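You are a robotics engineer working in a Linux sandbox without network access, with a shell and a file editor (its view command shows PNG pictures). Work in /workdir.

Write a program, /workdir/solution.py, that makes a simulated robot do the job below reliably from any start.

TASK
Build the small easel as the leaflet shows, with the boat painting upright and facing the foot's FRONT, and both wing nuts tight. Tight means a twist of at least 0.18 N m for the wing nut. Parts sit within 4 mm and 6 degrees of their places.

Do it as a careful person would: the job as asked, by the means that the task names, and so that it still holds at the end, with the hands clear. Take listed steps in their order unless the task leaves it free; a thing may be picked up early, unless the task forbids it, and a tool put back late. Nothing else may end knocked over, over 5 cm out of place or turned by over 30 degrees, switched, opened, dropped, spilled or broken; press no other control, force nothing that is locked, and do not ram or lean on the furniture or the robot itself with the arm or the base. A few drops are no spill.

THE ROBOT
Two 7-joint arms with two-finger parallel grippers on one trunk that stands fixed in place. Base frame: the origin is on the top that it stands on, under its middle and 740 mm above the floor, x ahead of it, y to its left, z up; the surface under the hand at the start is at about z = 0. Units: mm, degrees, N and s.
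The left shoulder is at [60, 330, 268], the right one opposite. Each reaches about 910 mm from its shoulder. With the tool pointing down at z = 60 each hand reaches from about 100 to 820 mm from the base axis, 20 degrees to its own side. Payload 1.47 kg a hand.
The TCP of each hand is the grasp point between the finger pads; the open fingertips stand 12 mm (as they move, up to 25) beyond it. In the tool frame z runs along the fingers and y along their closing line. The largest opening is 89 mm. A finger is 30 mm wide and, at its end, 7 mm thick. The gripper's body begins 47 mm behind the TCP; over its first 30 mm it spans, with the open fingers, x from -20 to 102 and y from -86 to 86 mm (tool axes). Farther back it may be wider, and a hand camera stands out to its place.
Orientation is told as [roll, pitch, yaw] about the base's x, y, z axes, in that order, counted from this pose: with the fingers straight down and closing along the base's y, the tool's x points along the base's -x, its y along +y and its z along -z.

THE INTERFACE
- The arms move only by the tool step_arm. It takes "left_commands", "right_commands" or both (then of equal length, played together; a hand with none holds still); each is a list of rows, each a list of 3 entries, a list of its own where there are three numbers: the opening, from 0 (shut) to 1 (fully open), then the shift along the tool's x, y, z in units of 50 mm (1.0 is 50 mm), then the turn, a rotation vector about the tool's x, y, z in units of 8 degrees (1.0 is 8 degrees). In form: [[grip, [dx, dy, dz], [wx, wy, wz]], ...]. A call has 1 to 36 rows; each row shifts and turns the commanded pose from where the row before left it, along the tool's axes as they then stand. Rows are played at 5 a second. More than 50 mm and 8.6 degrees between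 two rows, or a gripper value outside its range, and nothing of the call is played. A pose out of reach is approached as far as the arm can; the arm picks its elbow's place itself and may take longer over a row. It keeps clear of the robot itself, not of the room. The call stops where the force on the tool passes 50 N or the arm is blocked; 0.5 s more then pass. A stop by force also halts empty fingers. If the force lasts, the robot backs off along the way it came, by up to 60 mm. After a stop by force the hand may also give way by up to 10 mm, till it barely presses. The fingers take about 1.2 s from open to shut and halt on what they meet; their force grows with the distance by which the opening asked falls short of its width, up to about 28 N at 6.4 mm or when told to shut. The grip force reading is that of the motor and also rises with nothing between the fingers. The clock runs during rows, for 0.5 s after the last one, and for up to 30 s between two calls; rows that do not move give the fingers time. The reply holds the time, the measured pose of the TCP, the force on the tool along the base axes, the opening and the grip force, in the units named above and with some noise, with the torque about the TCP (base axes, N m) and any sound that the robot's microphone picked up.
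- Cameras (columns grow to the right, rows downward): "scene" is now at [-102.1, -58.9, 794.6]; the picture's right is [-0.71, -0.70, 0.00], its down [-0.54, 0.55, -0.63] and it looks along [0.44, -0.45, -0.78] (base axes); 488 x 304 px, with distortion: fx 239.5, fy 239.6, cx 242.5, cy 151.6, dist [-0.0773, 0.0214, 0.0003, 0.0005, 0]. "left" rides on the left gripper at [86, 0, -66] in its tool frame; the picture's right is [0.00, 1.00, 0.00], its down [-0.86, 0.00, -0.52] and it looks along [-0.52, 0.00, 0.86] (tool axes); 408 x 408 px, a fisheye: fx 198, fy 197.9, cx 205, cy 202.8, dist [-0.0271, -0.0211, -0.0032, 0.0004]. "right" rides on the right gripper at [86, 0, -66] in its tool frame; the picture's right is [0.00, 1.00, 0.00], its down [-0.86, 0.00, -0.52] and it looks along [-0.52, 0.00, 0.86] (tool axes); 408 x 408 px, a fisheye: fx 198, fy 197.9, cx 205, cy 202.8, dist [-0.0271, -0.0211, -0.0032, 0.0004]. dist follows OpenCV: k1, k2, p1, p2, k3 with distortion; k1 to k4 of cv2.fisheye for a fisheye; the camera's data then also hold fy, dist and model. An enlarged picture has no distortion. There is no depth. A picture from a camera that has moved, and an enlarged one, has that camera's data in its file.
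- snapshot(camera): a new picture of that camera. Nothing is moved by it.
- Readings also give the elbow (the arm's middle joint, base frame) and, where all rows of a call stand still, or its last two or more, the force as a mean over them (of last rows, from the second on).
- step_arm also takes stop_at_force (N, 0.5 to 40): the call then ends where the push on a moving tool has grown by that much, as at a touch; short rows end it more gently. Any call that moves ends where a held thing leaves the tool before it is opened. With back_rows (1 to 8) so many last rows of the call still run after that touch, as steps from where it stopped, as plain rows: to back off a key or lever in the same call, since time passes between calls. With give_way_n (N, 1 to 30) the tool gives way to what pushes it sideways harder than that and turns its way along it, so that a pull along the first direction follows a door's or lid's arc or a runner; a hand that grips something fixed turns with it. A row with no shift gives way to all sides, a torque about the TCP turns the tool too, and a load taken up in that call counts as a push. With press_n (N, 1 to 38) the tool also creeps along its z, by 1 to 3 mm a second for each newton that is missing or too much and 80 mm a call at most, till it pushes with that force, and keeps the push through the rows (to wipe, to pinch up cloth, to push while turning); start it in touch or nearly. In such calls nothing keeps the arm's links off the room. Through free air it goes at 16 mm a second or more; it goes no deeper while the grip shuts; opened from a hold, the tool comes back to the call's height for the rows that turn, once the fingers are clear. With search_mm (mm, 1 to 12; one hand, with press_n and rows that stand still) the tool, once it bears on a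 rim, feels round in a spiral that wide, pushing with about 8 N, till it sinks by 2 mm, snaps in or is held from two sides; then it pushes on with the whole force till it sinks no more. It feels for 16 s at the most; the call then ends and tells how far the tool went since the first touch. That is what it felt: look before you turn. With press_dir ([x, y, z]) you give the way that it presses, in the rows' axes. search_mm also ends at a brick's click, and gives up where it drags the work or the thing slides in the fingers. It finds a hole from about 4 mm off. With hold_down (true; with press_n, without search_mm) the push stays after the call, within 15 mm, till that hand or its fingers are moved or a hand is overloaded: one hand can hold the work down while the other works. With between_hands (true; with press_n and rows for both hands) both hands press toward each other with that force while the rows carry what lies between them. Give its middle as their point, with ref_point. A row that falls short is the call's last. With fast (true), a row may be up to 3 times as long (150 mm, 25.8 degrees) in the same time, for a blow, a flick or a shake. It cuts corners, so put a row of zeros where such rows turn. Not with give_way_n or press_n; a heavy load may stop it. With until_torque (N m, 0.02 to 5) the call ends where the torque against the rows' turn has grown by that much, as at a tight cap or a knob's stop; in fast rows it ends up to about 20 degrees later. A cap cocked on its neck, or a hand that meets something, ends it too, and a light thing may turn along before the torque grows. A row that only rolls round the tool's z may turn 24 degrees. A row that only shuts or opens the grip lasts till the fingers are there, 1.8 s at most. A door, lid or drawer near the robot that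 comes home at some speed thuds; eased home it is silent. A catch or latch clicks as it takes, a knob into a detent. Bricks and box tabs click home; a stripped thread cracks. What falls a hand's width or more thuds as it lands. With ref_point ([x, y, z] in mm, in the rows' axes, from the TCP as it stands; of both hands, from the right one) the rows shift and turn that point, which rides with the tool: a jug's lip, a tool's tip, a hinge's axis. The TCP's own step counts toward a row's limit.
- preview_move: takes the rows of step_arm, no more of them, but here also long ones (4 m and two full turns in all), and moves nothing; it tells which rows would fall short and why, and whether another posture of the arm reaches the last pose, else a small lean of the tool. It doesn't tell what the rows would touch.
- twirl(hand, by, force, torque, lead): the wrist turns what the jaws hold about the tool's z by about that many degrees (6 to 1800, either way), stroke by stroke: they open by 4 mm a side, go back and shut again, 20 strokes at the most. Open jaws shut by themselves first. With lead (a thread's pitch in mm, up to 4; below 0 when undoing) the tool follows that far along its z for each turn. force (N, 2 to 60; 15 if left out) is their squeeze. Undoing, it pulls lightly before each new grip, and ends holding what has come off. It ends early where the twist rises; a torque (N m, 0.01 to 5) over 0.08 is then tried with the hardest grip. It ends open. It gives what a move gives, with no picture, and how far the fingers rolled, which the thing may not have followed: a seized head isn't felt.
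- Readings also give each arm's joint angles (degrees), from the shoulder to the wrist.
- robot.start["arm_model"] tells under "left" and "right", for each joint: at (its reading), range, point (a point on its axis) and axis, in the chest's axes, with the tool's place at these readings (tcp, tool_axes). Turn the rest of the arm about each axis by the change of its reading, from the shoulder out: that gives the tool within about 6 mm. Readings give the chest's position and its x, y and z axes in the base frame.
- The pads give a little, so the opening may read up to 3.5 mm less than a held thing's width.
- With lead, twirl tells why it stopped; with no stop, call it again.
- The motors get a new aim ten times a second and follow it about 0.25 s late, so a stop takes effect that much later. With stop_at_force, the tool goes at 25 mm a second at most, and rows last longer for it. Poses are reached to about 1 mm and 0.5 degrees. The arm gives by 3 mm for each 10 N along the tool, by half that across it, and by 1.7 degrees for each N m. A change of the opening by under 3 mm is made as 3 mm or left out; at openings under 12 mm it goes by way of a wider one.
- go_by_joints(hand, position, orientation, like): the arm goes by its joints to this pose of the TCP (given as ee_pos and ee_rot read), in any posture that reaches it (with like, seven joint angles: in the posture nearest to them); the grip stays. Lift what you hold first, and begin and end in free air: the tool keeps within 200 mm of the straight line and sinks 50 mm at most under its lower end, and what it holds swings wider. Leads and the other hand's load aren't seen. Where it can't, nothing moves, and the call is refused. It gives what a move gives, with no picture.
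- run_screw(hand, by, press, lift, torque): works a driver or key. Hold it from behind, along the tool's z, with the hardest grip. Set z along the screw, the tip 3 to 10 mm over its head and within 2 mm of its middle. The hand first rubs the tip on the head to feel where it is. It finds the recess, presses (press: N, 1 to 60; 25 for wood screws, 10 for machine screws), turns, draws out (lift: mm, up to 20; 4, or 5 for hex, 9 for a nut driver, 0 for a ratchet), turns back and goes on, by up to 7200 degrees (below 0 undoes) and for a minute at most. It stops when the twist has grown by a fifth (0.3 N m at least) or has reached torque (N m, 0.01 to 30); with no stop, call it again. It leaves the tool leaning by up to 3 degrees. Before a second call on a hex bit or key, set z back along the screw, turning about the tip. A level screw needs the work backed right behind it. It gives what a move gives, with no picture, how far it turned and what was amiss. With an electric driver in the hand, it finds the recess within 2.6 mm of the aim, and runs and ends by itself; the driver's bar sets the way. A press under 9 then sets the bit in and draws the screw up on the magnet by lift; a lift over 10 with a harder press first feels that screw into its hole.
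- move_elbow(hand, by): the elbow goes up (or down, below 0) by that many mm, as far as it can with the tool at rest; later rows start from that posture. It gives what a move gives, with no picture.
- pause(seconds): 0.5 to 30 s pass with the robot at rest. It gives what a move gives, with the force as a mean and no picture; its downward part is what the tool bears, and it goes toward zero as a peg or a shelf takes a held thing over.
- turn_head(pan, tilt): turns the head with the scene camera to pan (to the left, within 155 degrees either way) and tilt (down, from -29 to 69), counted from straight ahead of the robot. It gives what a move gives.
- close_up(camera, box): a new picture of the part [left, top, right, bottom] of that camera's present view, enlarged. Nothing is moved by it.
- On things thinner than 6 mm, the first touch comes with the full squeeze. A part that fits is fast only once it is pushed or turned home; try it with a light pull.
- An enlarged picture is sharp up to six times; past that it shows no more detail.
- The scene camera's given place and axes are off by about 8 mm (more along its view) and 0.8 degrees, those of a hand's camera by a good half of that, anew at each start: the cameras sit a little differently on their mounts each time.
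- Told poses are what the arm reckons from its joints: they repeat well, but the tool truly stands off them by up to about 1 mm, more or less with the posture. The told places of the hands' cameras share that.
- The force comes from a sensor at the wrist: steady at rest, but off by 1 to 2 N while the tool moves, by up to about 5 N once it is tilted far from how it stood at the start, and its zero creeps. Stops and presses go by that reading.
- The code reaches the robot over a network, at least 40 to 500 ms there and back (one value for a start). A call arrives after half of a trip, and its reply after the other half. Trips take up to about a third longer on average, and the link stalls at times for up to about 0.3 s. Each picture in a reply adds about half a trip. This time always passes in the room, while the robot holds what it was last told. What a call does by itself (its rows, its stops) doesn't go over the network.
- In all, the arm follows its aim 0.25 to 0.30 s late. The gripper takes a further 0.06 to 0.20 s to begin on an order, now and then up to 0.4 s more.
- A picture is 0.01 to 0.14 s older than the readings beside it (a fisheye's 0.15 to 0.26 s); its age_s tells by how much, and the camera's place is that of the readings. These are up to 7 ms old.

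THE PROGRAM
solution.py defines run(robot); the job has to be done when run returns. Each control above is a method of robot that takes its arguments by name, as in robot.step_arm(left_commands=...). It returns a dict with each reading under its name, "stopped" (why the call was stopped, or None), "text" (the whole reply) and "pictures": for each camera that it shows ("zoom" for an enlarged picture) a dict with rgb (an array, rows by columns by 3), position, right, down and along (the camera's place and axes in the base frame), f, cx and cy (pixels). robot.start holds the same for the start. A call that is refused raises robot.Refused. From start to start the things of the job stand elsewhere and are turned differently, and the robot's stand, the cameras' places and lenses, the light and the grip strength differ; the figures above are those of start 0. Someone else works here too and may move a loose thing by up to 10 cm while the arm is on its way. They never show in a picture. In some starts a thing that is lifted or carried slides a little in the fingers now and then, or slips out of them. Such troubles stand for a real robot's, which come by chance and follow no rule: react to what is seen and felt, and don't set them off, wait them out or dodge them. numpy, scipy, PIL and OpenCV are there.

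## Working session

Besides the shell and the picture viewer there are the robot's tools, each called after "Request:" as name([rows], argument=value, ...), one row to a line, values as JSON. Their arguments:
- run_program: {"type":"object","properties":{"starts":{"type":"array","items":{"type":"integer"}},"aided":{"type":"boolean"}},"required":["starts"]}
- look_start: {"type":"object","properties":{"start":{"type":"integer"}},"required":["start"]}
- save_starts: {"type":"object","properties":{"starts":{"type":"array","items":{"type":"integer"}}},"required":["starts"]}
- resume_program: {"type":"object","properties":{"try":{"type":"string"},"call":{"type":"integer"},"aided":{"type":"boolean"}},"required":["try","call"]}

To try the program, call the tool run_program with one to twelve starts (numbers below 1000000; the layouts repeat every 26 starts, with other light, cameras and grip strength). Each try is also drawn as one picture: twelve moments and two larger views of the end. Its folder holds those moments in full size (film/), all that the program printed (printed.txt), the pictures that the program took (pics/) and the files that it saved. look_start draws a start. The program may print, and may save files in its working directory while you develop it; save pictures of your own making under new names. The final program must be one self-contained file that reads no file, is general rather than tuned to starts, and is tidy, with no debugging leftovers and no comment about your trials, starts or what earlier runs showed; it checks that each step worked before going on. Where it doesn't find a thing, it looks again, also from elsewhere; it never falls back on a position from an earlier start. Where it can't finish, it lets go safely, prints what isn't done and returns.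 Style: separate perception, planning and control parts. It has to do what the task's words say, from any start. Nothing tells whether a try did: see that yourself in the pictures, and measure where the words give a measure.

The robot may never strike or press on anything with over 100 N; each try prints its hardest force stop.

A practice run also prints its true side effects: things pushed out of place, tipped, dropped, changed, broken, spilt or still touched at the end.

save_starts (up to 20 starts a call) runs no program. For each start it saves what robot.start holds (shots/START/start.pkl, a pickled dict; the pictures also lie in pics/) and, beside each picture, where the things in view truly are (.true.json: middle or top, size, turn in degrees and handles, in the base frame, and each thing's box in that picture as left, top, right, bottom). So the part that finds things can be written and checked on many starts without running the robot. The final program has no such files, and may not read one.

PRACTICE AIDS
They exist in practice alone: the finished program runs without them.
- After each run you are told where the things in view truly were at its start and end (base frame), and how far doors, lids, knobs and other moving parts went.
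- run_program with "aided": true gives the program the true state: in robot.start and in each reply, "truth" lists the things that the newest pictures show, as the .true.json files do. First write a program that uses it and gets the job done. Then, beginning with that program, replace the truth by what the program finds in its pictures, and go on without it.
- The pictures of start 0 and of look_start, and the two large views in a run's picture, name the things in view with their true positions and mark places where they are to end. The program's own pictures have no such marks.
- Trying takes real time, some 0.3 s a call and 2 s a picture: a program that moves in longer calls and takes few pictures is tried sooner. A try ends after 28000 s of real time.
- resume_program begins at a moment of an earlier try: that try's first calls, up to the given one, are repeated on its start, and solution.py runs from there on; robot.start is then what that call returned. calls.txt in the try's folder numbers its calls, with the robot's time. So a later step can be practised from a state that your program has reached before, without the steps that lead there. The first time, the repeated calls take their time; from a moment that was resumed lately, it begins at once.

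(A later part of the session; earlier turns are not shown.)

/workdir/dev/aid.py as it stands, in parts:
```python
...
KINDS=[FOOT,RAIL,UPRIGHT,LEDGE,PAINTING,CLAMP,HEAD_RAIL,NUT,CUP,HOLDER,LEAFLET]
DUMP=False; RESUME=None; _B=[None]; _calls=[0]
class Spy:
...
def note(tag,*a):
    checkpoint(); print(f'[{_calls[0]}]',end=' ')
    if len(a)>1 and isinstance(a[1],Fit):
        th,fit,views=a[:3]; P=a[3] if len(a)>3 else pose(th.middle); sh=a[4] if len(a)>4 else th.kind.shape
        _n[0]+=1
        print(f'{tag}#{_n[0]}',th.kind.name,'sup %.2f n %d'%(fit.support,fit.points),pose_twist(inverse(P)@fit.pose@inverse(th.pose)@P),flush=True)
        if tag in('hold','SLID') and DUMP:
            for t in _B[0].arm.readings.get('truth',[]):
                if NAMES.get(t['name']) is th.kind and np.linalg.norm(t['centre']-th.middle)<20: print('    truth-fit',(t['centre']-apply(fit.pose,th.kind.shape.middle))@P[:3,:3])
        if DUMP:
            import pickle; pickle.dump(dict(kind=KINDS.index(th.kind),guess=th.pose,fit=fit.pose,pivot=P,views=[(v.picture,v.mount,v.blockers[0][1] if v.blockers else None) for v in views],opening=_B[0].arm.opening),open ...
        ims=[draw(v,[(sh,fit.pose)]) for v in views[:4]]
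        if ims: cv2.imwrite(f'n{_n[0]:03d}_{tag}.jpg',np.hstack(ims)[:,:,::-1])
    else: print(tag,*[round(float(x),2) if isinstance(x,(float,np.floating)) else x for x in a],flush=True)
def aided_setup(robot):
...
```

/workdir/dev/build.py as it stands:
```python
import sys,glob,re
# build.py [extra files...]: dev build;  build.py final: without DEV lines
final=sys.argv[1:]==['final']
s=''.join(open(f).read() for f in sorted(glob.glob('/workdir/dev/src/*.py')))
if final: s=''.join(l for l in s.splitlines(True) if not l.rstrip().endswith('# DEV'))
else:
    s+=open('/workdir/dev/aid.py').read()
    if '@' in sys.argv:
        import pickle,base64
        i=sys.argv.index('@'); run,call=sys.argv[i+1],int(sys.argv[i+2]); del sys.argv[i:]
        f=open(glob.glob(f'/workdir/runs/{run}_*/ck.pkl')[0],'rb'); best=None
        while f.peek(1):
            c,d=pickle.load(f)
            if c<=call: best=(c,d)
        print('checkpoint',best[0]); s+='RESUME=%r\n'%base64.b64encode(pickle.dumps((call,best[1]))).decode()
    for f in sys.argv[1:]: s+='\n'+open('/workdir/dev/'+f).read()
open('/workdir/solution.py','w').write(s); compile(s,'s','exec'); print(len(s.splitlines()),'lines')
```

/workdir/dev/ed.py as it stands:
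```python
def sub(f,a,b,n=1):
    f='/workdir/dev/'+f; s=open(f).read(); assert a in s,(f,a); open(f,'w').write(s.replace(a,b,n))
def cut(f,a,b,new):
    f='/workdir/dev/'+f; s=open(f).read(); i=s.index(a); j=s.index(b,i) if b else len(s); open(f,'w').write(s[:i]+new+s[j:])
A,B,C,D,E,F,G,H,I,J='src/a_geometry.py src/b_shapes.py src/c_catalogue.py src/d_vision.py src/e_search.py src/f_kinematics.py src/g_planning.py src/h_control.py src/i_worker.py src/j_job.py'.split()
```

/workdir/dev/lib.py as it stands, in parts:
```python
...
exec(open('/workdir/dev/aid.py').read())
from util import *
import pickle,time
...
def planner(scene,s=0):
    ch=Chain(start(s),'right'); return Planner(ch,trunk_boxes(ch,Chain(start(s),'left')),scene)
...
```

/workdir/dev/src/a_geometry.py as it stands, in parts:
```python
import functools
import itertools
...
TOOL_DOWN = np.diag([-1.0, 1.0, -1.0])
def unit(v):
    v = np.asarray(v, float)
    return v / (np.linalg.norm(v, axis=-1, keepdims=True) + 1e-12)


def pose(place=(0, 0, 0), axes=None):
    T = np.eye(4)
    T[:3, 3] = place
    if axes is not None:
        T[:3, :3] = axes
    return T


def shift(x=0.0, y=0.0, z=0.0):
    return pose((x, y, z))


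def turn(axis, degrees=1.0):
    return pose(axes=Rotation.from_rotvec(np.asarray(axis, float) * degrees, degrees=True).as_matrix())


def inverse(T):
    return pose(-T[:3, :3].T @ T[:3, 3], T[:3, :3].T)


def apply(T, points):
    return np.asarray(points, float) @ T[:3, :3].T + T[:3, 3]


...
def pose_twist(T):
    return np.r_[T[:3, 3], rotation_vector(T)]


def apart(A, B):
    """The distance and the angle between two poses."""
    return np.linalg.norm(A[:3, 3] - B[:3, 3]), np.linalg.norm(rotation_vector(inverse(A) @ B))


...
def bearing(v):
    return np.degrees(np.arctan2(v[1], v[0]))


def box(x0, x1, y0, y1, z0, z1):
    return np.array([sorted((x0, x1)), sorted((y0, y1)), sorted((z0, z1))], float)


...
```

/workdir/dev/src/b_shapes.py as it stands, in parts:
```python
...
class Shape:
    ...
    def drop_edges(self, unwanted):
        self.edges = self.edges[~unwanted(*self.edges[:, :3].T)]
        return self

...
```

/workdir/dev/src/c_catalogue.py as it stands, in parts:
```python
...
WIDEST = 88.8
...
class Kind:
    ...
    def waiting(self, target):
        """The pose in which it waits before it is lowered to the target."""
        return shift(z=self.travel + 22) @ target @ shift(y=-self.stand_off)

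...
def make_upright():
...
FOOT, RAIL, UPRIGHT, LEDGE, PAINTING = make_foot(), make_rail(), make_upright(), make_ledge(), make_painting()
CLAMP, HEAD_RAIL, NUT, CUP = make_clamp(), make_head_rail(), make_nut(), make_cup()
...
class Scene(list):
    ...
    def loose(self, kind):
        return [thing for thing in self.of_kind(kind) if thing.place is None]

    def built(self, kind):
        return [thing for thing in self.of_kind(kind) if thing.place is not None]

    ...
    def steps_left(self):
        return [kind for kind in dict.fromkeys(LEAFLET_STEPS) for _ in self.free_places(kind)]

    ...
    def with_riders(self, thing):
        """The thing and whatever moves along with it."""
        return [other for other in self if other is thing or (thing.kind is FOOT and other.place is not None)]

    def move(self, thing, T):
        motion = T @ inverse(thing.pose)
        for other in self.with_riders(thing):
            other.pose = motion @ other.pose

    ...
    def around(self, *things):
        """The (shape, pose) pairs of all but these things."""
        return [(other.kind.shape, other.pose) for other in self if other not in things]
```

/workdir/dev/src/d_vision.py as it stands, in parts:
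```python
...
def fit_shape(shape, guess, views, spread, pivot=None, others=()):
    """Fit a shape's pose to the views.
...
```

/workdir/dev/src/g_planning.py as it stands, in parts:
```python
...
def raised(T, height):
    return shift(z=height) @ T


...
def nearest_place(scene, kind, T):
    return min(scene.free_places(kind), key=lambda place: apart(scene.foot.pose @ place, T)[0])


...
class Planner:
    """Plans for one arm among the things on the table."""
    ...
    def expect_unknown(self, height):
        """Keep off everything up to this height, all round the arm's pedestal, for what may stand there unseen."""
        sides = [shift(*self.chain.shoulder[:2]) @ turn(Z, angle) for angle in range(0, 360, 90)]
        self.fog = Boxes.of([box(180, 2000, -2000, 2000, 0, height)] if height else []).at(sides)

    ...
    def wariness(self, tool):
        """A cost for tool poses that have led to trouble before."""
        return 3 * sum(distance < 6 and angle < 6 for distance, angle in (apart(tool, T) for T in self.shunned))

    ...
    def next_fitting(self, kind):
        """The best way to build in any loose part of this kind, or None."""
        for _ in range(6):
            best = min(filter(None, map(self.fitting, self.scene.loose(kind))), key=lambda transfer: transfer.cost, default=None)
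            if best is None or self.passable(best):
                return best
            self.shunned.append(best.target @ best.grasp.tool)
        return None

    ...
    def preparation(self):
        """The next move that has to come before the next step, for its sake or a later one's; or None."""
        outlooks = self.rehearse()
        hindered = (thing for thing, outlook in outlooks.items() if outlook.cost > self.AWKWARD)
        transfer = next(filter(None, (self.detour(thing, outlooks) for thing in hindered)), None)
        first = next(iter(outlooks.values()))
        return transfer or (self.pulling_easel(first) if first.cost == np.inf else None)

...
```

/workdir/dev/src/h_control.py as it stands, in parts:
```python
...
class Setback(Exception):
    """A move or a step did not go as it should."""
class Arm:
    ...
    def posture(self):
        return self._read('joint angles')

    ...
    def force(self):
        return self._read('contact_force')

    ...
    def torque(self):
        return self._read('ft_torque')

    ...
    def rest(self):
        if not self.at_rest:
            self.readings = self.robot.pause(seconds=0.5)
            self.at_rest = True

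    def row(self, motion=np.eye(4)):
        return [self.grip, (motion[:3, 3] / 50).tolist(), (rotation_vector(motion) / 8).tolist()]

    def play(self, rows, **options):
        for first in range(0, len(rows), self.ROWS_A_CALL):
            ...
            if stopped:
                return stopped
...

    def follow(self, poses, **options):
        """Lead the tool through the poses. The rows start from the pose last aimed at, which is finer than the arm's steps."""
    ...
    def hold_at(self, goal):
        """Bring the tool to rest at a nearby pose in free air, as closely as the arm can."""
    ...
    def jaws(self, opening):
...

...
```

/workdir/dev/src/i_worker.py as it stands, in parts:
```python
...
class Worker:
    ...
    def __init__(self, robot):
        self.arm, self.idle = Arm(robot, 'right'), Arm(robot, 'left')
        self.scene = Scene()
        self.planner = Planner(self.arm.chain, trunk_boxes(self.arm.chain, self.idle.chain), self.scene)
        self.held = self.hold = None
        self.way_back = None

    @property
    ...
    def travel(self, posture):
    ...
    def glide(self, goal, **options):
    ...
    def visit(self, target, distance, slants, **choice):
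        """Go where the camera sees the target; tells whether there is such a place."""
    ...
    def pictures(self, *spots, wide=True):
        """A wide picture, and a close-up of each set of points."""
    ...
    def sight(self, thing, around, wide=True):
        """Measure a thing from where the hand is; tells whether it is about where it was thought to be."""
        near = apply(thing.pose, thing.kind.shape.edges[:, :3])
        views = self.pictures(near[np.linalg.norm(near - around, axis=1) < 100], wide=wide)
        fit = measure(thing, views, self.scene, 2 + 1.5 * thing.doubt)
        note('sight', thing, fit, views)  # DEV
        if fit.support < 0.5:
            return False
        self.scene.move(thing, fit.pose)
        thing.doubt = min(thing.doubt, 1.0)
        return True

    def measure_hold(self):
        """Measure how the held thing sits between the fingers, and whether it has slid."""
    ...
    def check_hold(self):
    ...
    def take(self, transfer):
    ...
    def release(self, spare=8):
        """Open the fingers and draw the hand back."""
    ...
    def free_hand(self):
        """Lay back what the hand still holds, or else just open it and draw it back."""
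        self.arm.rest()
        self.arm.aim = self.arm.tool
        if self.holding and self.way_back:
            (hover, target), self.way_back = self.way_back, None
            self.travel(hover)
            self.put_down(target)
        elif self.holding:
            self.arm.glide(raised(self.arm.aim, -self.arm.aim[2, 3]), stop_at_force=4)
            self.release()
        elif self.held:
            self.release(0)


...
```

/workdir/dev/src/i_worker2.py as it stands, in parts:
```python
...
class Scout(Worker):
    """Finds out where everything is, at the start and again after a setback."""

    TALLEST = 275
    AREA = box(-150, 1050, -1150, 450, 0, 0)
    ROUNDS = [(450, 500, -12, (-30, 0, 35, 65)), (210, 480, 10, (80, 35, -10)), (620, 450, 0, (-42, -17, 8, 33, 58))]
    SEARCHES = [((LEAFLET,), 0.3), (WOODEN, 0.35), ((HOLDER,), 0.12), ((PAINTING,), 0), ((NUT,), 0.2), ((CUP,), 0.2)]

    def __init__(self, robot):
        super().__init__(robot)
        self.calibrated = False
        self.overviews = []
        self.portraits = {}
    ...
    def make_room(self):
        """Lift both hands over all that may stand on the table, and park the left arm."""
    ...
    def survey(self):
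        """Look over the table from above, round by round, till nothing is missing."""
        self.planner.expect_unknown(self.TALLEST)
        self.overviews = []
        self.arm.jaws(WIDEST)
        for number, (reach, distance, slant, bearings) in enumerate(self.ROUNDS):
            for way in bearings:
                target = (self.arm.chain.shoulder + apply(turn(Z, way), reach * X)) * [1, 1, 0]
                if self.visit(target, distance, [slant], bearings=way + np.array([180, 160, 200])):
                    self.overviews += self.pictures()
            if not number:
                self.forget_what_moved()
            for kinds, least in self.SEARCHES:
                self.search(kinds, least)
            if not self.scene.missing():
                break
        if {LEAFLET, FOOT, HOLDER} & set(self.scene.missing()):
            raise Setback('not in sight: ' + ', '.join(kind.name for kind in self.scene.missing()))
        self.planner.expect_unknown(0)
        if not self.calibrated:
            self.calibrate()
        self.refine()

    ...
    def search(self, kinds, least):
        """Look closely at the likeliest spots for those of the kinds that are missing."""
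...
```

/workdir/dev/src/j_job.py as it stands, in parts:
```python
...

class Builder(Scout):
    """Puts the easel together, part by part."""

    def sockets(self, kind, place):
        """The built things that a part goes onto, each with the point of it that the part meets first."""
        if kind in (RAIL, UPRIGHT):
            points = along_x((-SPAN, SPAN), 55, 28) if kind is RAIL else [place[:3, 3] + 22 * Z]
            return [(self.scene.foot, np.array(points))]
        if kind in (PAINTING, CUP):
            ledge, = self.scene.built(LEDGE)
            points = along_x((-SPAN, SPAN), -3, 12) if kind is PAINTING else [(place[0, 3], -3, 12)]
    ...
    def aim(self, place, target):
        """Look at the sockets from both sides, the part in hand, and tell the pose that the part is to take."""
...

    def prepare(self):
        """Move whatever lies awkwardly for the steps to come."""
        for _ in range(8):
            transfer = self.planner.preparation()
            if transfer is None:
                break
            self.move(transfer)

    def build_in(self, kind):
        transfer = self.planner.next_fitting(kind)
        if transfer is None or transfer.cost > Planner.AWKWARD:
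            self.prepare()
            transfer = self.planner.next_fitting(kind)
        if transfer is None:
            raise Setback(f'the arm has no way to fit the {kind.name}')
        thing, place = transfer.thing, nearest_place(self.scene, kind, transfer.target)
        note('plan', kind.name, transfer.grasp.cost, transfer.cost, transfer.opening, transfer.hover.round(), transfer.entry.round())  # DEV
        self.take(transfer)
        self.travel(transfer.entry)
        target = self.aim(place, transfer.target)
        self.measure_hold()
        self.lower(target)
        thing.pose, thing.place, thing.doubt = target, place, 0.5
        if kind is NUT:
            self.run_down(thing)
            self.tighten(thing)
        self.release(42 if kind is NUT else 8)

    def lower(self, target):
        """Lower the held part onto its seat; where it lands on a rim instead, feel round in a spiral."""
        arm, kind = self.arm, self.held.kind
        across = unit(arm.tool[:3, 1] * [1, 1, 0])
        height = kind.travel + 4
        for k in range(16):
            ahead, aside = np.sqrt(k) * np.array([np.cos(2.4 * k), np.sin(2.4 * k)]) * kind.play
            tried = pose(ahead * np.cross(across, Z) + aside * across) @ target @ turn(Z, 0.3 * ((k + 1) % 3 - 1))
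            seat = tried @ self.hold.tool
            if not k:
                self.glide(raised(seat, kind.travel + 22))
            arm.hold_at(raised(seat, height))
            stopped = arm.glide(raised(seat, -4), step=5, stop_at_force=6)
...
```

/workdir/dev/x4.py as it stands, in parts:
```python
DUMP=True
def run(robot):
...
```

```bash
cd /workdir/dev; python - <<'E'
from ed import *
S='src/i_worker2.py'
sub(S,"AREA = box(-150,","AREA = box(-30,")
sub(G,'''        return 3 * sum(distance < 6 and angle < 6 for distance, angle in (apart(tool, T) for T in self.shunned))''',
'''        return sum(cost for T, cost in self.shunned if max(apart(tool, T)) < 6)''')
sub(G,"self.shunned.append(best.target @ best.grasp.tool)","self.shunned.append((best.target @ best.grasp.tool, 3))")
cut(J,'    def prepare(self):',None,'''    def prepare(self):
        """Move whatever lies awkwardly for the steps to come."""
        for _ in range(8):
            transfer = self.planner.preparation()
            if transfer is None:
                break
            with self.wary_of(transfer):
                self.move(transfer)

    @contextlib.contextmanager
    def wary_of(self, transfer):
        """If the transfer fails, make the planner a little shy of its grasp."""
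        ends = [T @ transfer.grasp.tool for T in (transfer.thing.pose, transfer.target)]
        try:
            yield
        except Setback:
            self.planner.shunned += [(tool, 0.45) for tool in ends]
            raise

    def build_in(self, kind):
        if not self.scene.loose(kind):
            raise Setback(f'no loose {kind.name} is in sight')
        transfer = self.planner.next_fitting(kind)
        if transfer is None or transfer.cost > Planner.AWKWARD:
            self.prepare()
            transfer = self.planner.next_fitting(kind)
        if transfer is None:
            raise Setback(f'the arm has no way to fit the {kind.name}')
        thing, place = transfer.thing, nearest_place(self.scene, kind, transfer.target)
        note('plan', kind.name, transfer.grasp.cost, transfer.cost, transfer.opening, transfer.hover.round(), transfer.entry.round())  # DEV
        with self.wary_of(transfer):
            self.take(transfer)
            self.travel(transfer.entry)
            target = self.aim(place, transfer.target)
            self.measure_hold()
            idle_torque = self.arm.torque[2]
            self.lower(target)
        thing.pose, thing.place, thing.doubt = target, place, 0.5
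        if kind is NUT:
            self.run_down(thing)
            self.tighten(thing, idle_torque)
        self.release(42 if kind is NUT else 8)
        self.confirm(thing)

    def lower(self, target):
        """Lower the held part onto its seat; where it lands on a rim instead, feel round in a spiral."""
        arm, kind = self.arm, self.held.kind
        across = unit(arm.tool[:3, 1] * [1, 1, 0])
        height = kind.travel + 4
        self.way_out = [raised(target, kind.travel + 22) @ self.hold.tool, kind.waiting(target) @ self.hold.tool]
        self.glide(self.way_out[0])
        for k in range(16):
            ahead, aside = np.sqrt(k) * np.array([np.cos(2.4 * k), np.sin(2.4 * k)]) * kind.play
            tried = pose(ahead * np.cross(across, Z) + aside * across) @ target @ turn(Z, 0.3 * ((k + 1) % 3 - 1))
            seat = tried @ self.hold.tool
            arm.hold_at(raised(seat, height))
            stopped = arm.glide(raised(seat, -4), step=5, stop_at_force=6)
            arm.rest()
            self.check_hold()
            left = arm.tool[2, 3] - seat[2, 3]
            note('down', pose_twist(inverse(target) @ self.held.pose), arm.force, arm.torque, bool(stopped))  # DEV
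            if left < min(4, kind.travel / 2):
                self.measure_hold()
                self.way_out = []
                return
            height = left + 4
            self.glide(raised(arm.aim, 4))
        raise Setback(f'the {kind.name} does not go down into its place')

    def run_down(self, nut):
        """Turn the held nut down its stud, half a turn at a time, until it bears on the head rail."""
        arm = self.arm
        axis = pose(apply(arm.aim, inverse(self.hold.tool)[:3, 3] * [1, 0, 1]))
        start = pose(axis[:3, 3], TOOL_DOWN) @ turn(Z, bearing(-X) - bearing(arm.aim[:3, 0])) @ shift(z=-NUT.grasps[0].tool[2, 3] - 0.8)
        for stroke in range(1, 21):
            way = [axis @ turn(Z, -angle) @ inverse(axis) @ arm.aim for angle in np.linspace(0, 180, 24)[1:]]
            stopped = arm.follow(way, press_n=3, until_torque=0.07)
            note('stroke', arm.tool[2, 3] - start[2, 3], arm.force, arm.torque, arm.posture[6], stopped)  # DEV
            if stopped:
                return
            arm.jaws(46)
            arm.aim = raised(arm.aim, arm.tool[2, 3] - arm.aim[2, 3])
            arm.follow([raised(start, -min(PITCH / 2 * stroke, 5)) @ turn(Z, angle) for angle in range(180, -1, -20)])
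            arm.jaws(0)
            self.check_hold()
        raise Setback('the wing nut does not run down its stud')

    def tighten(self, nut, idle_torque):
        """Turn the held nut on in small steps, pressing down so that the easel stays put, until the twist is enough."""
        arm = self.arm
        arm.aim = arm.tool
        arm.play([arm.row()] * 6, press_n=10)
        for _ in range(24):
            arm.follow([arm.aim @ turn(Z, 2.5)])
            arm.rest()
            note('tighten', arm.force, arm.torque, arm.posture[6], arm.opening)  # DEV
            if arm.torque[2] - idle_torque > TIGHT:
                self.tight.append(nut)
                break
        arm.aim = raised(arm.aim, arm.tool[2, 3] - arm.aim[2, 3] - 0.3 * arm.force[2])
        self.glide(raised(arm.aim, 3))
        nut.pose = arm.tool @ inverse(NUT.grasps[0].tool)

    def confirm(self, thing):
        """See that a part which was just let go has stayed in its place."""
        before = thing.pose
        seen = self.sight(thing, self.arm.tool[:3, 3])
        note('confirm', seen, *apart(before, thing.pose))  # DEV
        thing.pose = before

    def inspect_easel(self):
        """Measure all built parts from several sides; returns those that are not in their places."""
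        foot = self.scene.foot
        parts = self.scene.with_riders(foot)
        corners = np.vstack([apply(part.pose, part.kind.shape.corners) for part in parts])
        views = []
        self.arm.jaws(WIDEST)
        for way in bearing(foot.pose[:3, 1]) + np.array([45, 135, 225, 315]):
            if self.visit((corners.min(0) + corners.max(0)) / 2, 380, (50, 35), bearings=way + np.array([0, -20, 20])):
                views += self.pictures(corners)
        for part in parts:
            fit = fit_shape(part.kind.shape, part.pose, views, [2, 2, 2, 1, 1, 2], others=self.scene.around(part))
            off = pose_twist(inverse(foot.pose @ part.place) @ fit.pose) if part.place is not None else 0
            print('final', part.kind.name, len(views), round(fit.support, 2), fit.points, np.round(off, 1))  # DEV
            part.pose = fit.pose

    def work(self):
        """Do what is left of the job, from whatever state a setback has left."""
        self.free_hand()
        self.survey()
        if self.scene.steps_left():
            self.prepare()
        for kind in self.scene.steps_left():
            self.build_in(kind)
        self.inspect_easel()

    def undone(self):
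        loose_nuts = [nut for nut in self.scene.built(NUT) if nut not in self.tight]
        return [f'the {kind.name} is not fitted' for kind in self.scene.steps_left()] + ['a wing nut is not tight' for _ in loose_nuts]


def run(robot):
    robot = Spy(robot)  # DEV
    builder = Builder(robot)
    _B[0] = builder  # DEV
    builder.make_room()
    for _ in range(ATTEMPTS):
        try:
            builder.work()
            break
        except (Setback, robot.Refused) as trouble:
            print(f'Setback: {trouble}.')
            note('SETBACK', trouble, builder.arm.readings['text'][:300].replace('\\n', ' '))  # DEV
    else:
        with contextlib.suppress(Setback, robot.Refused):
            builder.free_hand()
    print('Not done: ' + '; '.join(builder.undone()) if builder.undone() else 'The easel is built, and both wing nuts are tight.')
''')
sub(J,'''class Builder(Scout):
    """Puts the easel together, part by part."""
''','''ATTEMPTS = 8
PITCH = 1.0
TIGHT = 0.3
ASIDE = {RAIL: (60, 40, 25), UPRIGHT: (40, 25), LEDGE: (85, 60, 40), PAINTING: (40, 25), CLAMP: (85, 60, 40),
         HEAD_RAIL: (75, 55, 35), NUT: (40, 25), CUP: (40, 25, 15)}
SOCKET_SHAPES = {UPRIGHT: make_upright().shape.drop_edges(lambda x, y, z: z < 160)}


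class Builder(Scout):
    """Puts the easel together, part by part."""

    def __init__(self, robot):
        super().__init__(robot)
        self.tight = []
''')
sub(A,'import functools','import contextlib\nimport functools')
sub(I,'''        self.way_back = None
''','''        self.way_out, self.way_back = [], None
''')
sub(I,'''        if self.holding and self.way_back:
''','''        way_out, self.way_out = self.way_out, []
        for tool in way_out if self.holding else ():
            self.glide(tool, stop_at_force=15)
        if self.holding and self.way_back:
''')
s=open('aid.py').read()
s=s.replace("    else: print(tag,","    else: out(tag,").replace("print(f'[{_calls[0]}]',end=' ')","out(f'[{_calls[0]}]',end=' ')").replace("        print(f'{tag}#","        out(f'{tag}#")
s=s.replace("_n=[0]\n","""_n=[0]
import builtins
def out(*a,**k):
    k.pop('flush',None)
    with open('log.txt','a') as f: builtins.print(*a,file=f,**k)
def print(*a,**k):
    out(*a,**k)
    if str(a[0] if a else '').startswith(('Setback','Not done','The easel')): builtins.print(f'[{_calls[0]}]',*a,**k)
""")
s=s.replace("DUMP=False","DUMP=True")
open('aid.py','w').write(s)
s=open('lib.py').read()
s=s.replace("from util import *","print=builtins.print; out=lambda *a,**k:builtins.print(*a,**k)\nfrom util import *",1)
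open('lib.py','w').write(s)
E
python build.py; sed -n 1,12p aid.py >/dev/null; grep -n "def preparation" -A8 src/g_planning.py
```

```text
2359 lines
425:    def preparation(self):
426-        """The next move that has to come before the next step, for its sake or a later one's; or None."""
427-        outlooks = self.rehearse()
428-        hindered = (thing for thing, outlook in outlooks.items() if outlook.cost > self.AWKWARD)
429-        transfer = next(filter(None, (self.detour(thing, outlooks) for thing in hindered)), None)
430-        first = next(iter(outlooks.values()))
431-        return transfer or (self.pulling_easel(first) if first.cost == np.inf else None)
432-
433-    def stations(self, target, distance, slants, bulk, bearings=range(0, 360, 30)):
```

Request:
run_program(starts=[40,41])

```text
start 40: the program crashed; ended at 367 s after 294 calls; force stops 0; side effects: none; picture: runs/043_start40/film.png
truly, at the start (base frame, mm): easel foot middle [570.0, -256.0, 22.0], turned -172.0 degrees; notched back rail middle [389.0, -9.0, 13.0], turned -121.0 degrees; easel upright middle [695.0, -352.0, 7.0], turned 137.0 degrees; dipper cup middle [546.0, 33.0, 16.0], turned -132.0 degrees; easel upright middle [722.0, -409.0, 7.0], turned 138.0 degrees; dipper cup middle [432.0, -350.0, 16.0], turned -26.0 degrees; easel ledge middle [773.0, -505.0, 11.0], turned -153.0 degrees; small boat painting middle [301.0, -177.0, 68.0], turned 122.0 degrees; canvas clamp middle [652.0, -103.0, 11.0], turned -47.0 degrees; head rail middle [427.0, -88.0, 6.0], turned -131.0 degrees; wing nut middle [411.0, 121.0, 11.0], turned -169.0 degrees; wing nut middle [368.0, 70.0, 11.0], turned -132.0 degrees; leaflet middle [411.0, -587.0, 133.0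], turned 138.0 degrees; canvas holder middle [301.0, -177.0, 15.0], turned 122.0 degrees
truly, at the end (base frame, mm): easel foot middle [570.0, -256.0, 22.0], turned -172.0 degrees; notched back rail middle [578.0, -310.0, 17.0], turned -172.0 degrees; easel upright middle [638.0, -241.0, 125.0], turned -172.0 degrees; dipper cup middle [546.0, 33.0, 16.0], turned -132.0 degrees; easel upright middle [500.0, -261.0, 125.0], turned -172.0 degrees; dipper cup middle [432.0, -350.0, 16.0], turned -26.0 degrees; easel ledge middle [567.0, -238.0, 55.0], turned -172.0 degrees; small boat painting middle [301.0, -177.0, 68.0], turned 122.0 degrees; canvas clamp middle [652.0, -103.0, 11.0], turned -47.0 degrees; head rail middle [427.0, -88.0, 6.0], turned -131.0 degrees; wing nut middle [411.0, 121.0, 11.0], turned -169.0 degrees; wing nut middle [368.0, 70.0, 11.0], turned -132.0 degrees; canvas holder middle [301.0, -177.0, 15.0], turned 122.0 degrees; leaflet middle [411.0, -587.0, 133.0], turned 138.0 degrees
Traceback (most recent call last):
  File "solution.py", line 2267, in run
    builder.work()
    ~~~~~~~~~~~~^^
  File "solution.py", line 2252, in work
    self.build_in(kind)
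    ~~~~~~~~~~~~~^^^^^^
  File "solution.py", line 2161, in build_in
    self.confirm(thing)
    ~~~~~~~~~~~~^^^^^^^
  File "solution.py", line 2225, in confirm
    seen = self.sight(thing, self.arm.tool[:3, 3])
  File "solution.py", line 1756, in sight
    views = self.pictures(near[np.linalg.norm(near - around, axis=1) < 100], wide=wide)
  File "solution.py", line 1748, in pictures
    views += [self.arm.close_up(points) for points in spots]
              ~~~~~~~~~~~~~~~~~^^^^^^^^
  File "solution.py", line 1688, in close_up
    half = np.clip(np.ptp(pixels, axis=0).max() / 2 + margin, 30, 140)
                   ~~~~~~^^^^^^^^^^^^^^^^
ValueError: zero-size array to reduction operation maximum which has no identity

start 41: the program ran to its end; ended at 274 s after 183 calls; force stops 0; side effects: none; picture: runs/043_start41/film.png
truly, at the start (base frame, mm): easel foot middle [578.0, -311.0, 22.0], turned -133.0 degrees; notched back rail middle [402.0, -37.0, 13.0], turned -133.0 degrees; easel upright middle [717.0, -386.0, 7.0], turned 148.0 degrees; dipper cup middle [171.0, -78.0, 16.0], turned -174.0 degrees; easel upright middle [710.0, -537.0, 7.0], turned 135.0 degrees; dipper cup middle [286.0, -30.0, 16.0], turned -48.0 degrees; easel ledge middle [784.0, -634.0, 11.0], turned 47.0 degrees; small boat painting middle [340.0, -288.0, 68.0], turned 127.0 degrees; canvas clamp middle [481.0, -184.0, 11.0], turned -128.0 degrees; head rail middle [404.0, -142.0, 6.0], turned -139.0 degrees; wing nut middle [399.0, 63.0, 11.0], turned -143.0 degrees; wing nut middle [350.0, 32.0, 9.0], turned 103.0 degrees; leaflet middle [361.0, -608.0, 133.0], turned 133.0 degrees; canvas holder middle [340.0, -288.0, 15.0], turned 127.0 degrees
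truly, at the end (base frame, mm): easel foot middle [578.0, -311.0, 22.0], turned -133.0 degrees; notched back rail middle [400.0, -36.0, 13.0], turned -129.0 degrees; easel upright middle [717.0, -386.0, 7.0], turned 148.0 degrees; dipper cup middle [171.0, -78.0, 16.0], turned -174.0 degrees; easel upright middle [710.0, -537.0, 7.0], turned 135.0 degrees; dipper cup middle [286.0, -30.0, 16.0], turned -48.0 degrees; easel ledge middle [501.0, -500.0, 11.0], turned 140.0 degrees; small boat painting middle [340.0, -288.0, 68.0], turned 127.0 degrees; canvas clamp middle [481.0, -184.0, 11.0], turned -128.0 degrees; head rail middle [404.0, -142.0, 6.0], turned -139.0 degrees; wing nut middle [399.0, 63.0, 11.0], turned -143.0 degrees; wing nut middle [350.0, 32.0, 9.0], turned 103.0 degrees; canvas holder middle [340.0, -288.0, 15.0], turned 127.0 degrees
[166] Setback: the back rail is not between the fingers.
[170] Setback: there is no free way for the arm.
[172] Setback: there is no free way for the arm.
[174] Setback: there is no free way for the arm.
[176] Setback: there is no free way for the arm.
[178] Setback: there is no free way for the arm.
[180] Setback: there is no free way for the arm.
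[182] Setback: there is no free way for the arm.
[183] Not done: the back rail is not fitted; the upright is not fitted; the upright is not fitted; the ledge is not fitted; the painting is not fitted; the canvas clamp is not fitted; the head rail is not fitted; the wing nut is not fitted; the wing nut is not fitted; the dipper cup is not fitted; the dipper cup is not fitted
```

```bash
cd /workdir/runs; cut -c1-170 043_start40/log.txt | tail -42; echo; cut -c1-330 043_start41/log.txt | head -24; sed -n 158,168p 043_start41/calls.txt
```

```text
    [(1.0, 0.804, [0.2, 0.1, -0.1]), (0.98, 0.784, [0.4, -0.0, -1.9]), (0.98, 0.762, [0.5, 0.2, -1.5])]
[169] hold#7 back rail sup 1.00 n 51 [ 0.23 -0.27  0.15 -0.02 -0.07 -0.1 ]
[173] down [-0.46  0.1   0.15  0.02 -0.17  0.01] [0.1 0.1 0.2] [-0.01  0.04  0.01] True
    [(0.96, 0.853, [-0.0, 0.1, -0.0]), (0.96, 0.773, [0.3, 0.6, 1.1]), (0.96, 0.859, [-0.0, 0.6, 0.0])]
[174] hold#8 back rail sup 0.96 n 49 [-0.01 -0.3   0.11 -0.03 -0.04 -0.03]
[179] sight#9 back rail sup 0.95 n 194 [ 0.46  0.3   0.14 -0.01  0.03 -0.03]
[179] confirm True 0.56 0.05
[179] plan upright 0 0.32 42 [-14.  39.   0.  93.  49.  42. -98.] [ 35.  17.   0. 116. -48.  83. -41.]
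[184] sight#10 upright sup 0.99 n 383 [ 0.49  0.37  0.28 -0.02  0.02 -0.02]
[190] sight#11 upright sup 0.98 n 153 [ 0.23  0.06 -0.08 -0.02  0.01 -0.01]
[192] closed 20.0 [0.6 0.4 0.3] [-0.39 -0.35 -0.22 -0.02  0.24 -0.11]
[205] socket#12 foot sup 0.89 n 394 [ 0.09  0.27  0.07  0.   -0.   -0.  ]
    [(1.0, 0.701, [-0.4, -0.7, -0.3]), (0.99, 0.761, [-0.1, -0.9, -0.5]), (1.0, 0.822, [-1.9, -0.6, 0.2])]
[207] SLID#13 upright sup 1.00 n 123 [-1.88  0.39 -0.65  0.06  0.22  0.02]
[212] down [-0.12 -0.13 -0.42 -0.02  0.05 -0.04] [ 0.3 -0.7  0.5] [-0.05  0.02 -0.03] True
    [(0.78, 0.664, [-0.1, -0.0, -0.1]), (0.77, 0.665, [0.0, 0.1, -0.3]), (0.78, 0.664, [0.2, 0.1, -0.4])]
[213] hold#14 upright sup 0.78 n 102 [-0.07  0.02 -0.02  0.12 -0.09  0.02]
[218] sight#15 upright sup 0.92 n 256 [-0.43  1.01  0.05  0.02  0.15 -0.03]
[218] confirm True 1.29 0.15
[218] plan upright 0 1.35 34 [ -8.  32.   0. 104.  55.  35. -99.] [ 30.  40.   0.  81. -50.  88. -53.]
[225] sight#16 upright sup 0.95 n 373 [ 0.24 -0.04  0.2  -0.02  0.02 -0.  ]
[231] sight#17 upright sup 0.97 n 154 [ 0.09  0.18 -0.03 -0.01  0.01  0.12]
[233] closed 20.0 [ 0.8  0.2 -0.5] [-0.34  0.09 -0.25  0.05  0.23  0.22]
[244] socket#18 foot sup 0.90 n 376 [-0.01 -0.82 -0.54 -0.06  0.   -0.23]
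    [(1.0, 0.768, [-0.4, -0.5, -0.3]), (1.0, 0.779, [-0.1, -0.4, -0.6]), (1.0, 0.825, [-1.1, -0.2, -0.2])]
[246] hold#19 upright sup 1.00 n 123 [-0.39  0.29 -0.49  0.11 -0.29 -0.  ]
[250] down [-0.32 -0.5   0.1  -0.11  0.12 -0.13] [ 2.1 -0.2 -0.4] [-0.07 -0.15  0.  ] True
    [(0.77, 0.591, [0.0, -0.6, 0.2]), (0.77, 0.597, [-0.1, -1.2, 1.3]), (0.76, 0.639, [-1.7, -1.0, 1.9])]
[251] hold#20 upright sup 0.77 n 101 [ 0.02 -0.31 -0.56  0.12  0.25  0.02]
[256] sight#21 upright sup 0.90 n 273 [-0.48  0.86  0.65  0.02  0.14  0.09]
[256] confirm True 1.37 0.17
[256] plan ledge 0.0 0.82 76 [-20.  33.   0.  97.   0.  50.  20.] [10. 11.  0. 94. -0. 76.  2.]
[262] sight#22 ledge sup 0.87 n 850 [-0.35  0.24 -0.4  -0.02 -0.03  0.21]
[268] sight#23 ledge sup 0.95 n 409 [ 0.11 -0.22 -0.17  0.03  0.02 -0.02]
[270] closed 54.0 [ 0.1  0.  -0.2] [ 0.07  0.11 -0.53 -0.12 -0.1   0.09]
[282] socket#24 upright sup 0.99 n 282 [ 0.21  0.91  0.76 -0.04  0.02 -0.07]
[282] socket#25 upright sup 0.97 n 57 [-0.33  0.6   0.07 -0.07 -0.03 -0.05]
    [(0.88, 0.602, [0.2, 0.0, 0.0]), (0.86, 0.613, [0.2, 0.1, 0.0]), (0.88, 0.617, [0.3, 0.1, 0.0])]
[284] hold#26 ledge sup 0.88 n 432 [ 0.21 -0.6   0.04  0.04  0.04 -0.18]
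[289] down [-0.02  0.08 -0.39 -0.14  0.04  0.22] [ 0.4  0.4 -0.5] [-0.03 -0.05  0.01] True
    [(0.73, 0.483, [-0.1, 0.1, -0.1]), (0.73, 0.485, [-0.0, 0.2, -0.1]), (0.74, 0.484, [-0.0, 0.2, -0.1])]
[290] hold#27 ledge sup 0.73 n 347 [-0.07  0.25  0.09  0.04 -0.1  -0.04]

calib 7 [ 0.15 -0.18 -0.95 -0.53  0.38  0.01 -4.46  1.67  0.36  0.03 -0.04 -0.  ] [1.  0.1 0.3 0.4 0.5 0.5 0.2] [np.float64(0.99), np.float64(0.93), np.float64(0.95), np.float64(0.98), np.float64(0.97), np.float64(0.9), np.float64(0.99)]
[107] move ledge True 4.7 [-23.  63.   0.  60. -39.  22.  53.]
[113] sight#1 ledge sup 0.74 n 478 [-0.51  0.34 -0.01 -0.02 -0.02  0.4 ]
[119] sight#2 ledge sup 0.84 n 204 [ 0.31 -0.51 -0.03 -0.01 -0.01 -0.35]
[121] pulled None [-1.  -3.4  0.3] 88.9
[126] sight#3 ledge sup 0.92 n 514 [10.24  5.11  0.07  0.01 -0.01  0.04]
[126] move ledge False 1.33 [-25.  61.   0.  51.  15.  62. 112.]
[131] sight#4 ledge sup 0.90 n 800 [-0.35  0.1  -0.05 -0.01 -0.02  0.03]
[137] sight#5 ledge sup 0.93 n 388 [-0.11  0.02 -0.13  0.   -0.02 -0.1 ]
[139] closed 53.9 [-0.6 -0.1  0.4] [ 0.09 -0.12 -0.12 -0.03 -0.05 -0.02]
    [(0.83, 0.522, [-0.4, 0.3, 0.2]), (0.83, 0.535, [-0.5, 0.6, 0.4]), (0.85, 0.54, [-0.6, 0.7, 0.4])]
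[144] hold#6 ledge sup 0.83 n 377 [-0.39  0.16  0.29  0.05  0.2   0.03]
[148] put [-0.42 -0.7  -0.34 -0.05  0.2  -0.13] [-0.1  0.2  1. ]
[150] plan back rail 0.0 0.14 38 [ 41.   9.   0. 132.   0.  39.  -6.] [ -2.  27.   0. 106.   0.  47. -49.]
[157] sight#7 back rail sup 0.99 n 202 [-0.72 -0.96 -0.21  0.01 -0.01 -0.08]
[163] sight#8 back rail sup 1.00 n 102 [ 0.08  0.29 -0.39  0.01 -0.01  0.05]
[165] closed 16.1 [-0.6 -0.2  0.5] [-0.63  0.36 -0.43 -0.01 -0.23 -0.04]
Setback: the back rail is not between the fingers.
[166] SETBACK the back rail is not between the fingers time: 246.2 left_ee_pos: [318.9, 450.7, 464.5] left_ee_rot: [0.0, 0.0, 179.9] left_contact_force: [0.2, -0.2, -0.1] left_ft_torque: [0.03, 0.01, -0.01] left_gripper_width: 88.9 left_finger_force: 0.0 left_joint angles: [-23.1, -30.0, -1.1, 105.1, -0.6, 104.9, -24.3] left_elb
Setback: there is no free way for the arm.
[170] SETBACK there is no free way for the arm time: 252.8 left_ee_pos: [318.9, 450.7, 464.5] left_ee_rot: [0.0, 0.0, 179.9] left_contact_force: [0.2, -0.1, -0.2] left_mean force: [0.18, -0.18, -0.15] left_ft_torque: [0.02, 0.02, 0.0] left_gripper_width: 88.9 left_finger_force: 0.0 left_joint angles: [-23.1, -30.0, -1.1, 105.1, 
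Setback: there is no free way for the arm.
[172] SETBACK there is no free way for the arm time: 256.0 left_ee_pos: [318.9, 450.7, 464.5] left_ee_rot: [0.0, 0.0, 179.9] left_contact_force: [0.2, -0.2, -0.2] left_mean force: [0.18, -0.14, -0.15] left_ft_torque: [0.02, 0.02, 0.0] left_gripper_width: 88.9 left_finger_force: 0.0 left_joint angles: [-23.1, -30.0, -1.1, 105.1, 
Setback: there is no free way for the arm.
158 236.1 s step_arm
159 237.4 s step_arm
160 238.6 s pause
161 240.5 s step_arm
162 241.6 s pause
163 241.8 s close_up
164 243.4 s step_arm
165 244.6 s pause
166 246.2 s step_arm
167 247.3 s pause
168 248.6 s step_arm
```

```bash
cd /workdir/dev; python - <<'E'
from ed import *
S='src/i_worker2.py'
sub(S,"self.planner.expect_unknown(self.TALLEST)","self.planner.expect_unknown(0 if self.calibrated else self.TALLEST)")
sub(I,'''        near = apply(thing.pose, thing.kind.shape.edges[:, :3])
        views = self.pictures(near[np.linalg.norm(near - around, axis=1) < 100], wide=wide)
''','''        points = apply(thing.pose, thing.kind.shape.edges[:, :3])
        away = np.linalg.norm(points - around, axis=1)
        views = self.pictures(points[away < max(100, away.min() + 40)], wide=wide)
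''')
sub(J,"builder.arm.readings['text'][:300].replace('\\n', ' ')","builder.arm.readings['stopped'], builder.arm.tool[:3, 3], builder.arm.opening")
E
python build.py; cat > rep.py <<'E'
import sys,glob,re
# rep.py RUN [pattern]: the telling lines of each try's log
pat=sys.argv[2] if len(sys.argv)>2 else 'SETBACK|doubtful|recognise|REFUSED|resync|touch|Not done|The easel'
for d in sorted(glob.glob(f'/workdir/runs/{sys.argv[1]}*'),key=lambda d:int(d.split('start')[1])):
    try: L=open(d+'/log.txt').read().splitlines()
    except FileNotFoundError: continue
    s=int(d.split('start')[1]); print('==',d.split('/')[-1],'layout',s%26)
    for l in L:
        if re.search(pat,l): print('  ',l[:170])
E
```

```text
2360 lines
```

Request:
run_program(starts=[40,41])

```text
start 40: the program ran to its end; ended at 1105 s after 772 calls; force stops 0; side effects: ez foot is still touched; picture: runs/044_start40/film.png
truly, at the start (base frame, mm): easel foot middle [570.0, -256.0, 22.0], turned -172.0 degrees; notched back rail middle [389.0, -9.0, 13.0], turned -121.0 degrees; easel upright middle [695.0, -352.0, 7.0], turned 137.0 degrees; dipper cup middle [546.0, 33.0, 16.0], turned -132.0 degrees; easel upright middle [722.0, -409.0, 7.0], turned 138.0 degrees; dipper cup middle [432.0, -350.0, 16.0], turned -26.0 degrees; easel ledge middle [773.0, -505.0, 11.0], turned -153.0 degrees; small boat painting middle [301.0, -177.0, 68.0], turned 122.0 degrees; canvas clamp middle [652.0, -103.0, 11.0], turned -47.0 degrees; head rail middle [427.0, -88.0, 6.0], turned -131.0 degrees; wing nut middle [411.0, 121.0, 11.0], turned -169.0 degrees; wing nut middle [368.0, 70.0, 11.0], turned -132.0 degrees; leaflet middle [411.0, -587.0, 133.0], turned 138.0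 degrees; canvas holder middle [301.0, -177.0, 15.0], turned 122.0 degrees
truly, at the end (base frame, mm): easel foot middle [579.0, -257.0, 22.0], turned -173.0 degrees; notched back rail middle [584.0, -312.0, 17.0], turned -173.0 degrees; easel upright middle [647.0, -244.0, 125.0], turned -173.0 degrees; dipper cup middle [546.0, 33.0, 16.0], turned -132.0 degrees; easel upright middle [508.0, -261.0, 125.0], turned -174.0 degrees; dipper cup middle [463.0, -250.0, 58.0], turned 21.0 degrees; easel ledge middle [576.0, -239.0, 54.0], turned -173.0 degrees; small boat painting middle [576.0, -235.0, 116.0], turned -173.0 degrees; canvas clamp middle [576.0, -244.0, 179.0], turned -173.0 degrees; head rail middle [577.0, -252.0, 227.0], turned -172.0 degrees; wing nut middle [647.0, -244.0, 248.0], turned -71.0 degrees; wing nut middle [508.0, -261.0, 243.0], turned -103.0 degrees; canvas holder middle [301.0, -177.0, 15.0], turned 122.0 degrees; leaflet middle [411.0, -587.0, 133.0], turned 138.0 degrees
[564] Setback: the wing nut is not between the fingers.
[567] Setback: the hand was stopped: stopped in row 1 (right hand): the force on the tool changed by as much as was asked; the commanded pose now lies on the row's line, as far along as the tool got.
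[636] Setback: the fingers met something over the foot.
[663] Setback: the fingers met something over the foot.
[690] Setback: the fingers met something over the foot.
[717] Setback: the fingers met something over the foot.
[745] Setback: the fingers met something over the foot.
[771] Setback: the fingers met something over the foot.
[772] Not done: the dipper cup is not fitted; a wing nut is not tight

start 41: the program ran to its end; ended at 1132 s after 790 calls; force stops 0; side effects: none; picture: runs/044_start41/film.png
truly, at the start (base frame, mm): easel foot middle [578.0, -311.0, 22.0], turned -133.0 degrees; notched back rail middle [402.0, -37.0, 13.0], turned -133.0 degrees; easel upright middle [717.0, -386.0, 7.0], turned 148.0 degrees; dipper cup middle [171.0, -78.0, 16.0], turned -174.0 degrees; easel upright middle [710.0, -537.0, 7.0], turned 135.0 degrees; dipper cup middle [286.0, -30.0, 16.0], turned -48.0 degrees; easel ledge middle [784.0, -634.0, 11.0], turned 47.0 degrees; small boat painting middle [340.0, -288.0, 68.0], turned 127.0 degrees; canvas clamp middle [481.0, -184.0, 11.0], turned -128.0 degrees; head rail middle [404.0, -142.0, 6.0], turned -139.0 degrees; wing nut middle [399.0, 63.0, 11.0], turned -143.0 degrees; wing nut middle [350.0, 32.0, 9.0], turned 103.0 degrees; leaflet middle [361.0, -608.0, 133.0], turned 133.0 degrees; canvas holder middle [340.0, -288.0, 15.0], turned 127.0 degrees
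truly, at the end (base frame, mm): easel foot middle [583.0, -308.0, 22.0], turned -134.0 degrees; notched back rail middle [622.0, -346.0, 17.0], turned -134.0 degrees; easel upright middle [531.0, -355.0, 125.0], turned 45.0 degrees; dipper cup middle [489.0, -376.0, 58.0], turned 48.0 degrees; easel upright middle [627.0, -254.0, 125.0], turned -134.0 degrees; dipper cup middle [645.0, -212.0, 58.0], turned -25.0 degrees; easel ledge middle [569.0, -296.0, 55.0], turned -133.0 degrees; small boat painting middle [567.0, -294.0, 116.0], turned -134.0 degrees; canvas clamp middle [572.0, -299.0, 179.0], turned -133.0 degrees; head rail middle [578.0, -304.0, 227.0], turned -133.0 degrees; wing nut middle [531.0, -355.0, 243.0], turned -125.0 degrees; wing nut middle [627.0, -254.0, 248.0], turned 107.0 degrees; canvas holder middle [340.0, -288.0, 15.0], turned 127.0 degrees
[556] Setback: the arm was stopped on its way: stopped (right hand): the held thing left the tool; the commanded pose is now the measured one.
[602] Setback: the wing nut is not between the fingers.
[670] Setback: the wing nut is not between the fingers.
[673] Setback: the hand was stopped: stopped in row 1 (right hand): the force on the tool changed by as much as was asked; the commanded pose now lies on the row's line, as far along as the tool got.
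[790] Not done: a wing nut is not tight
```

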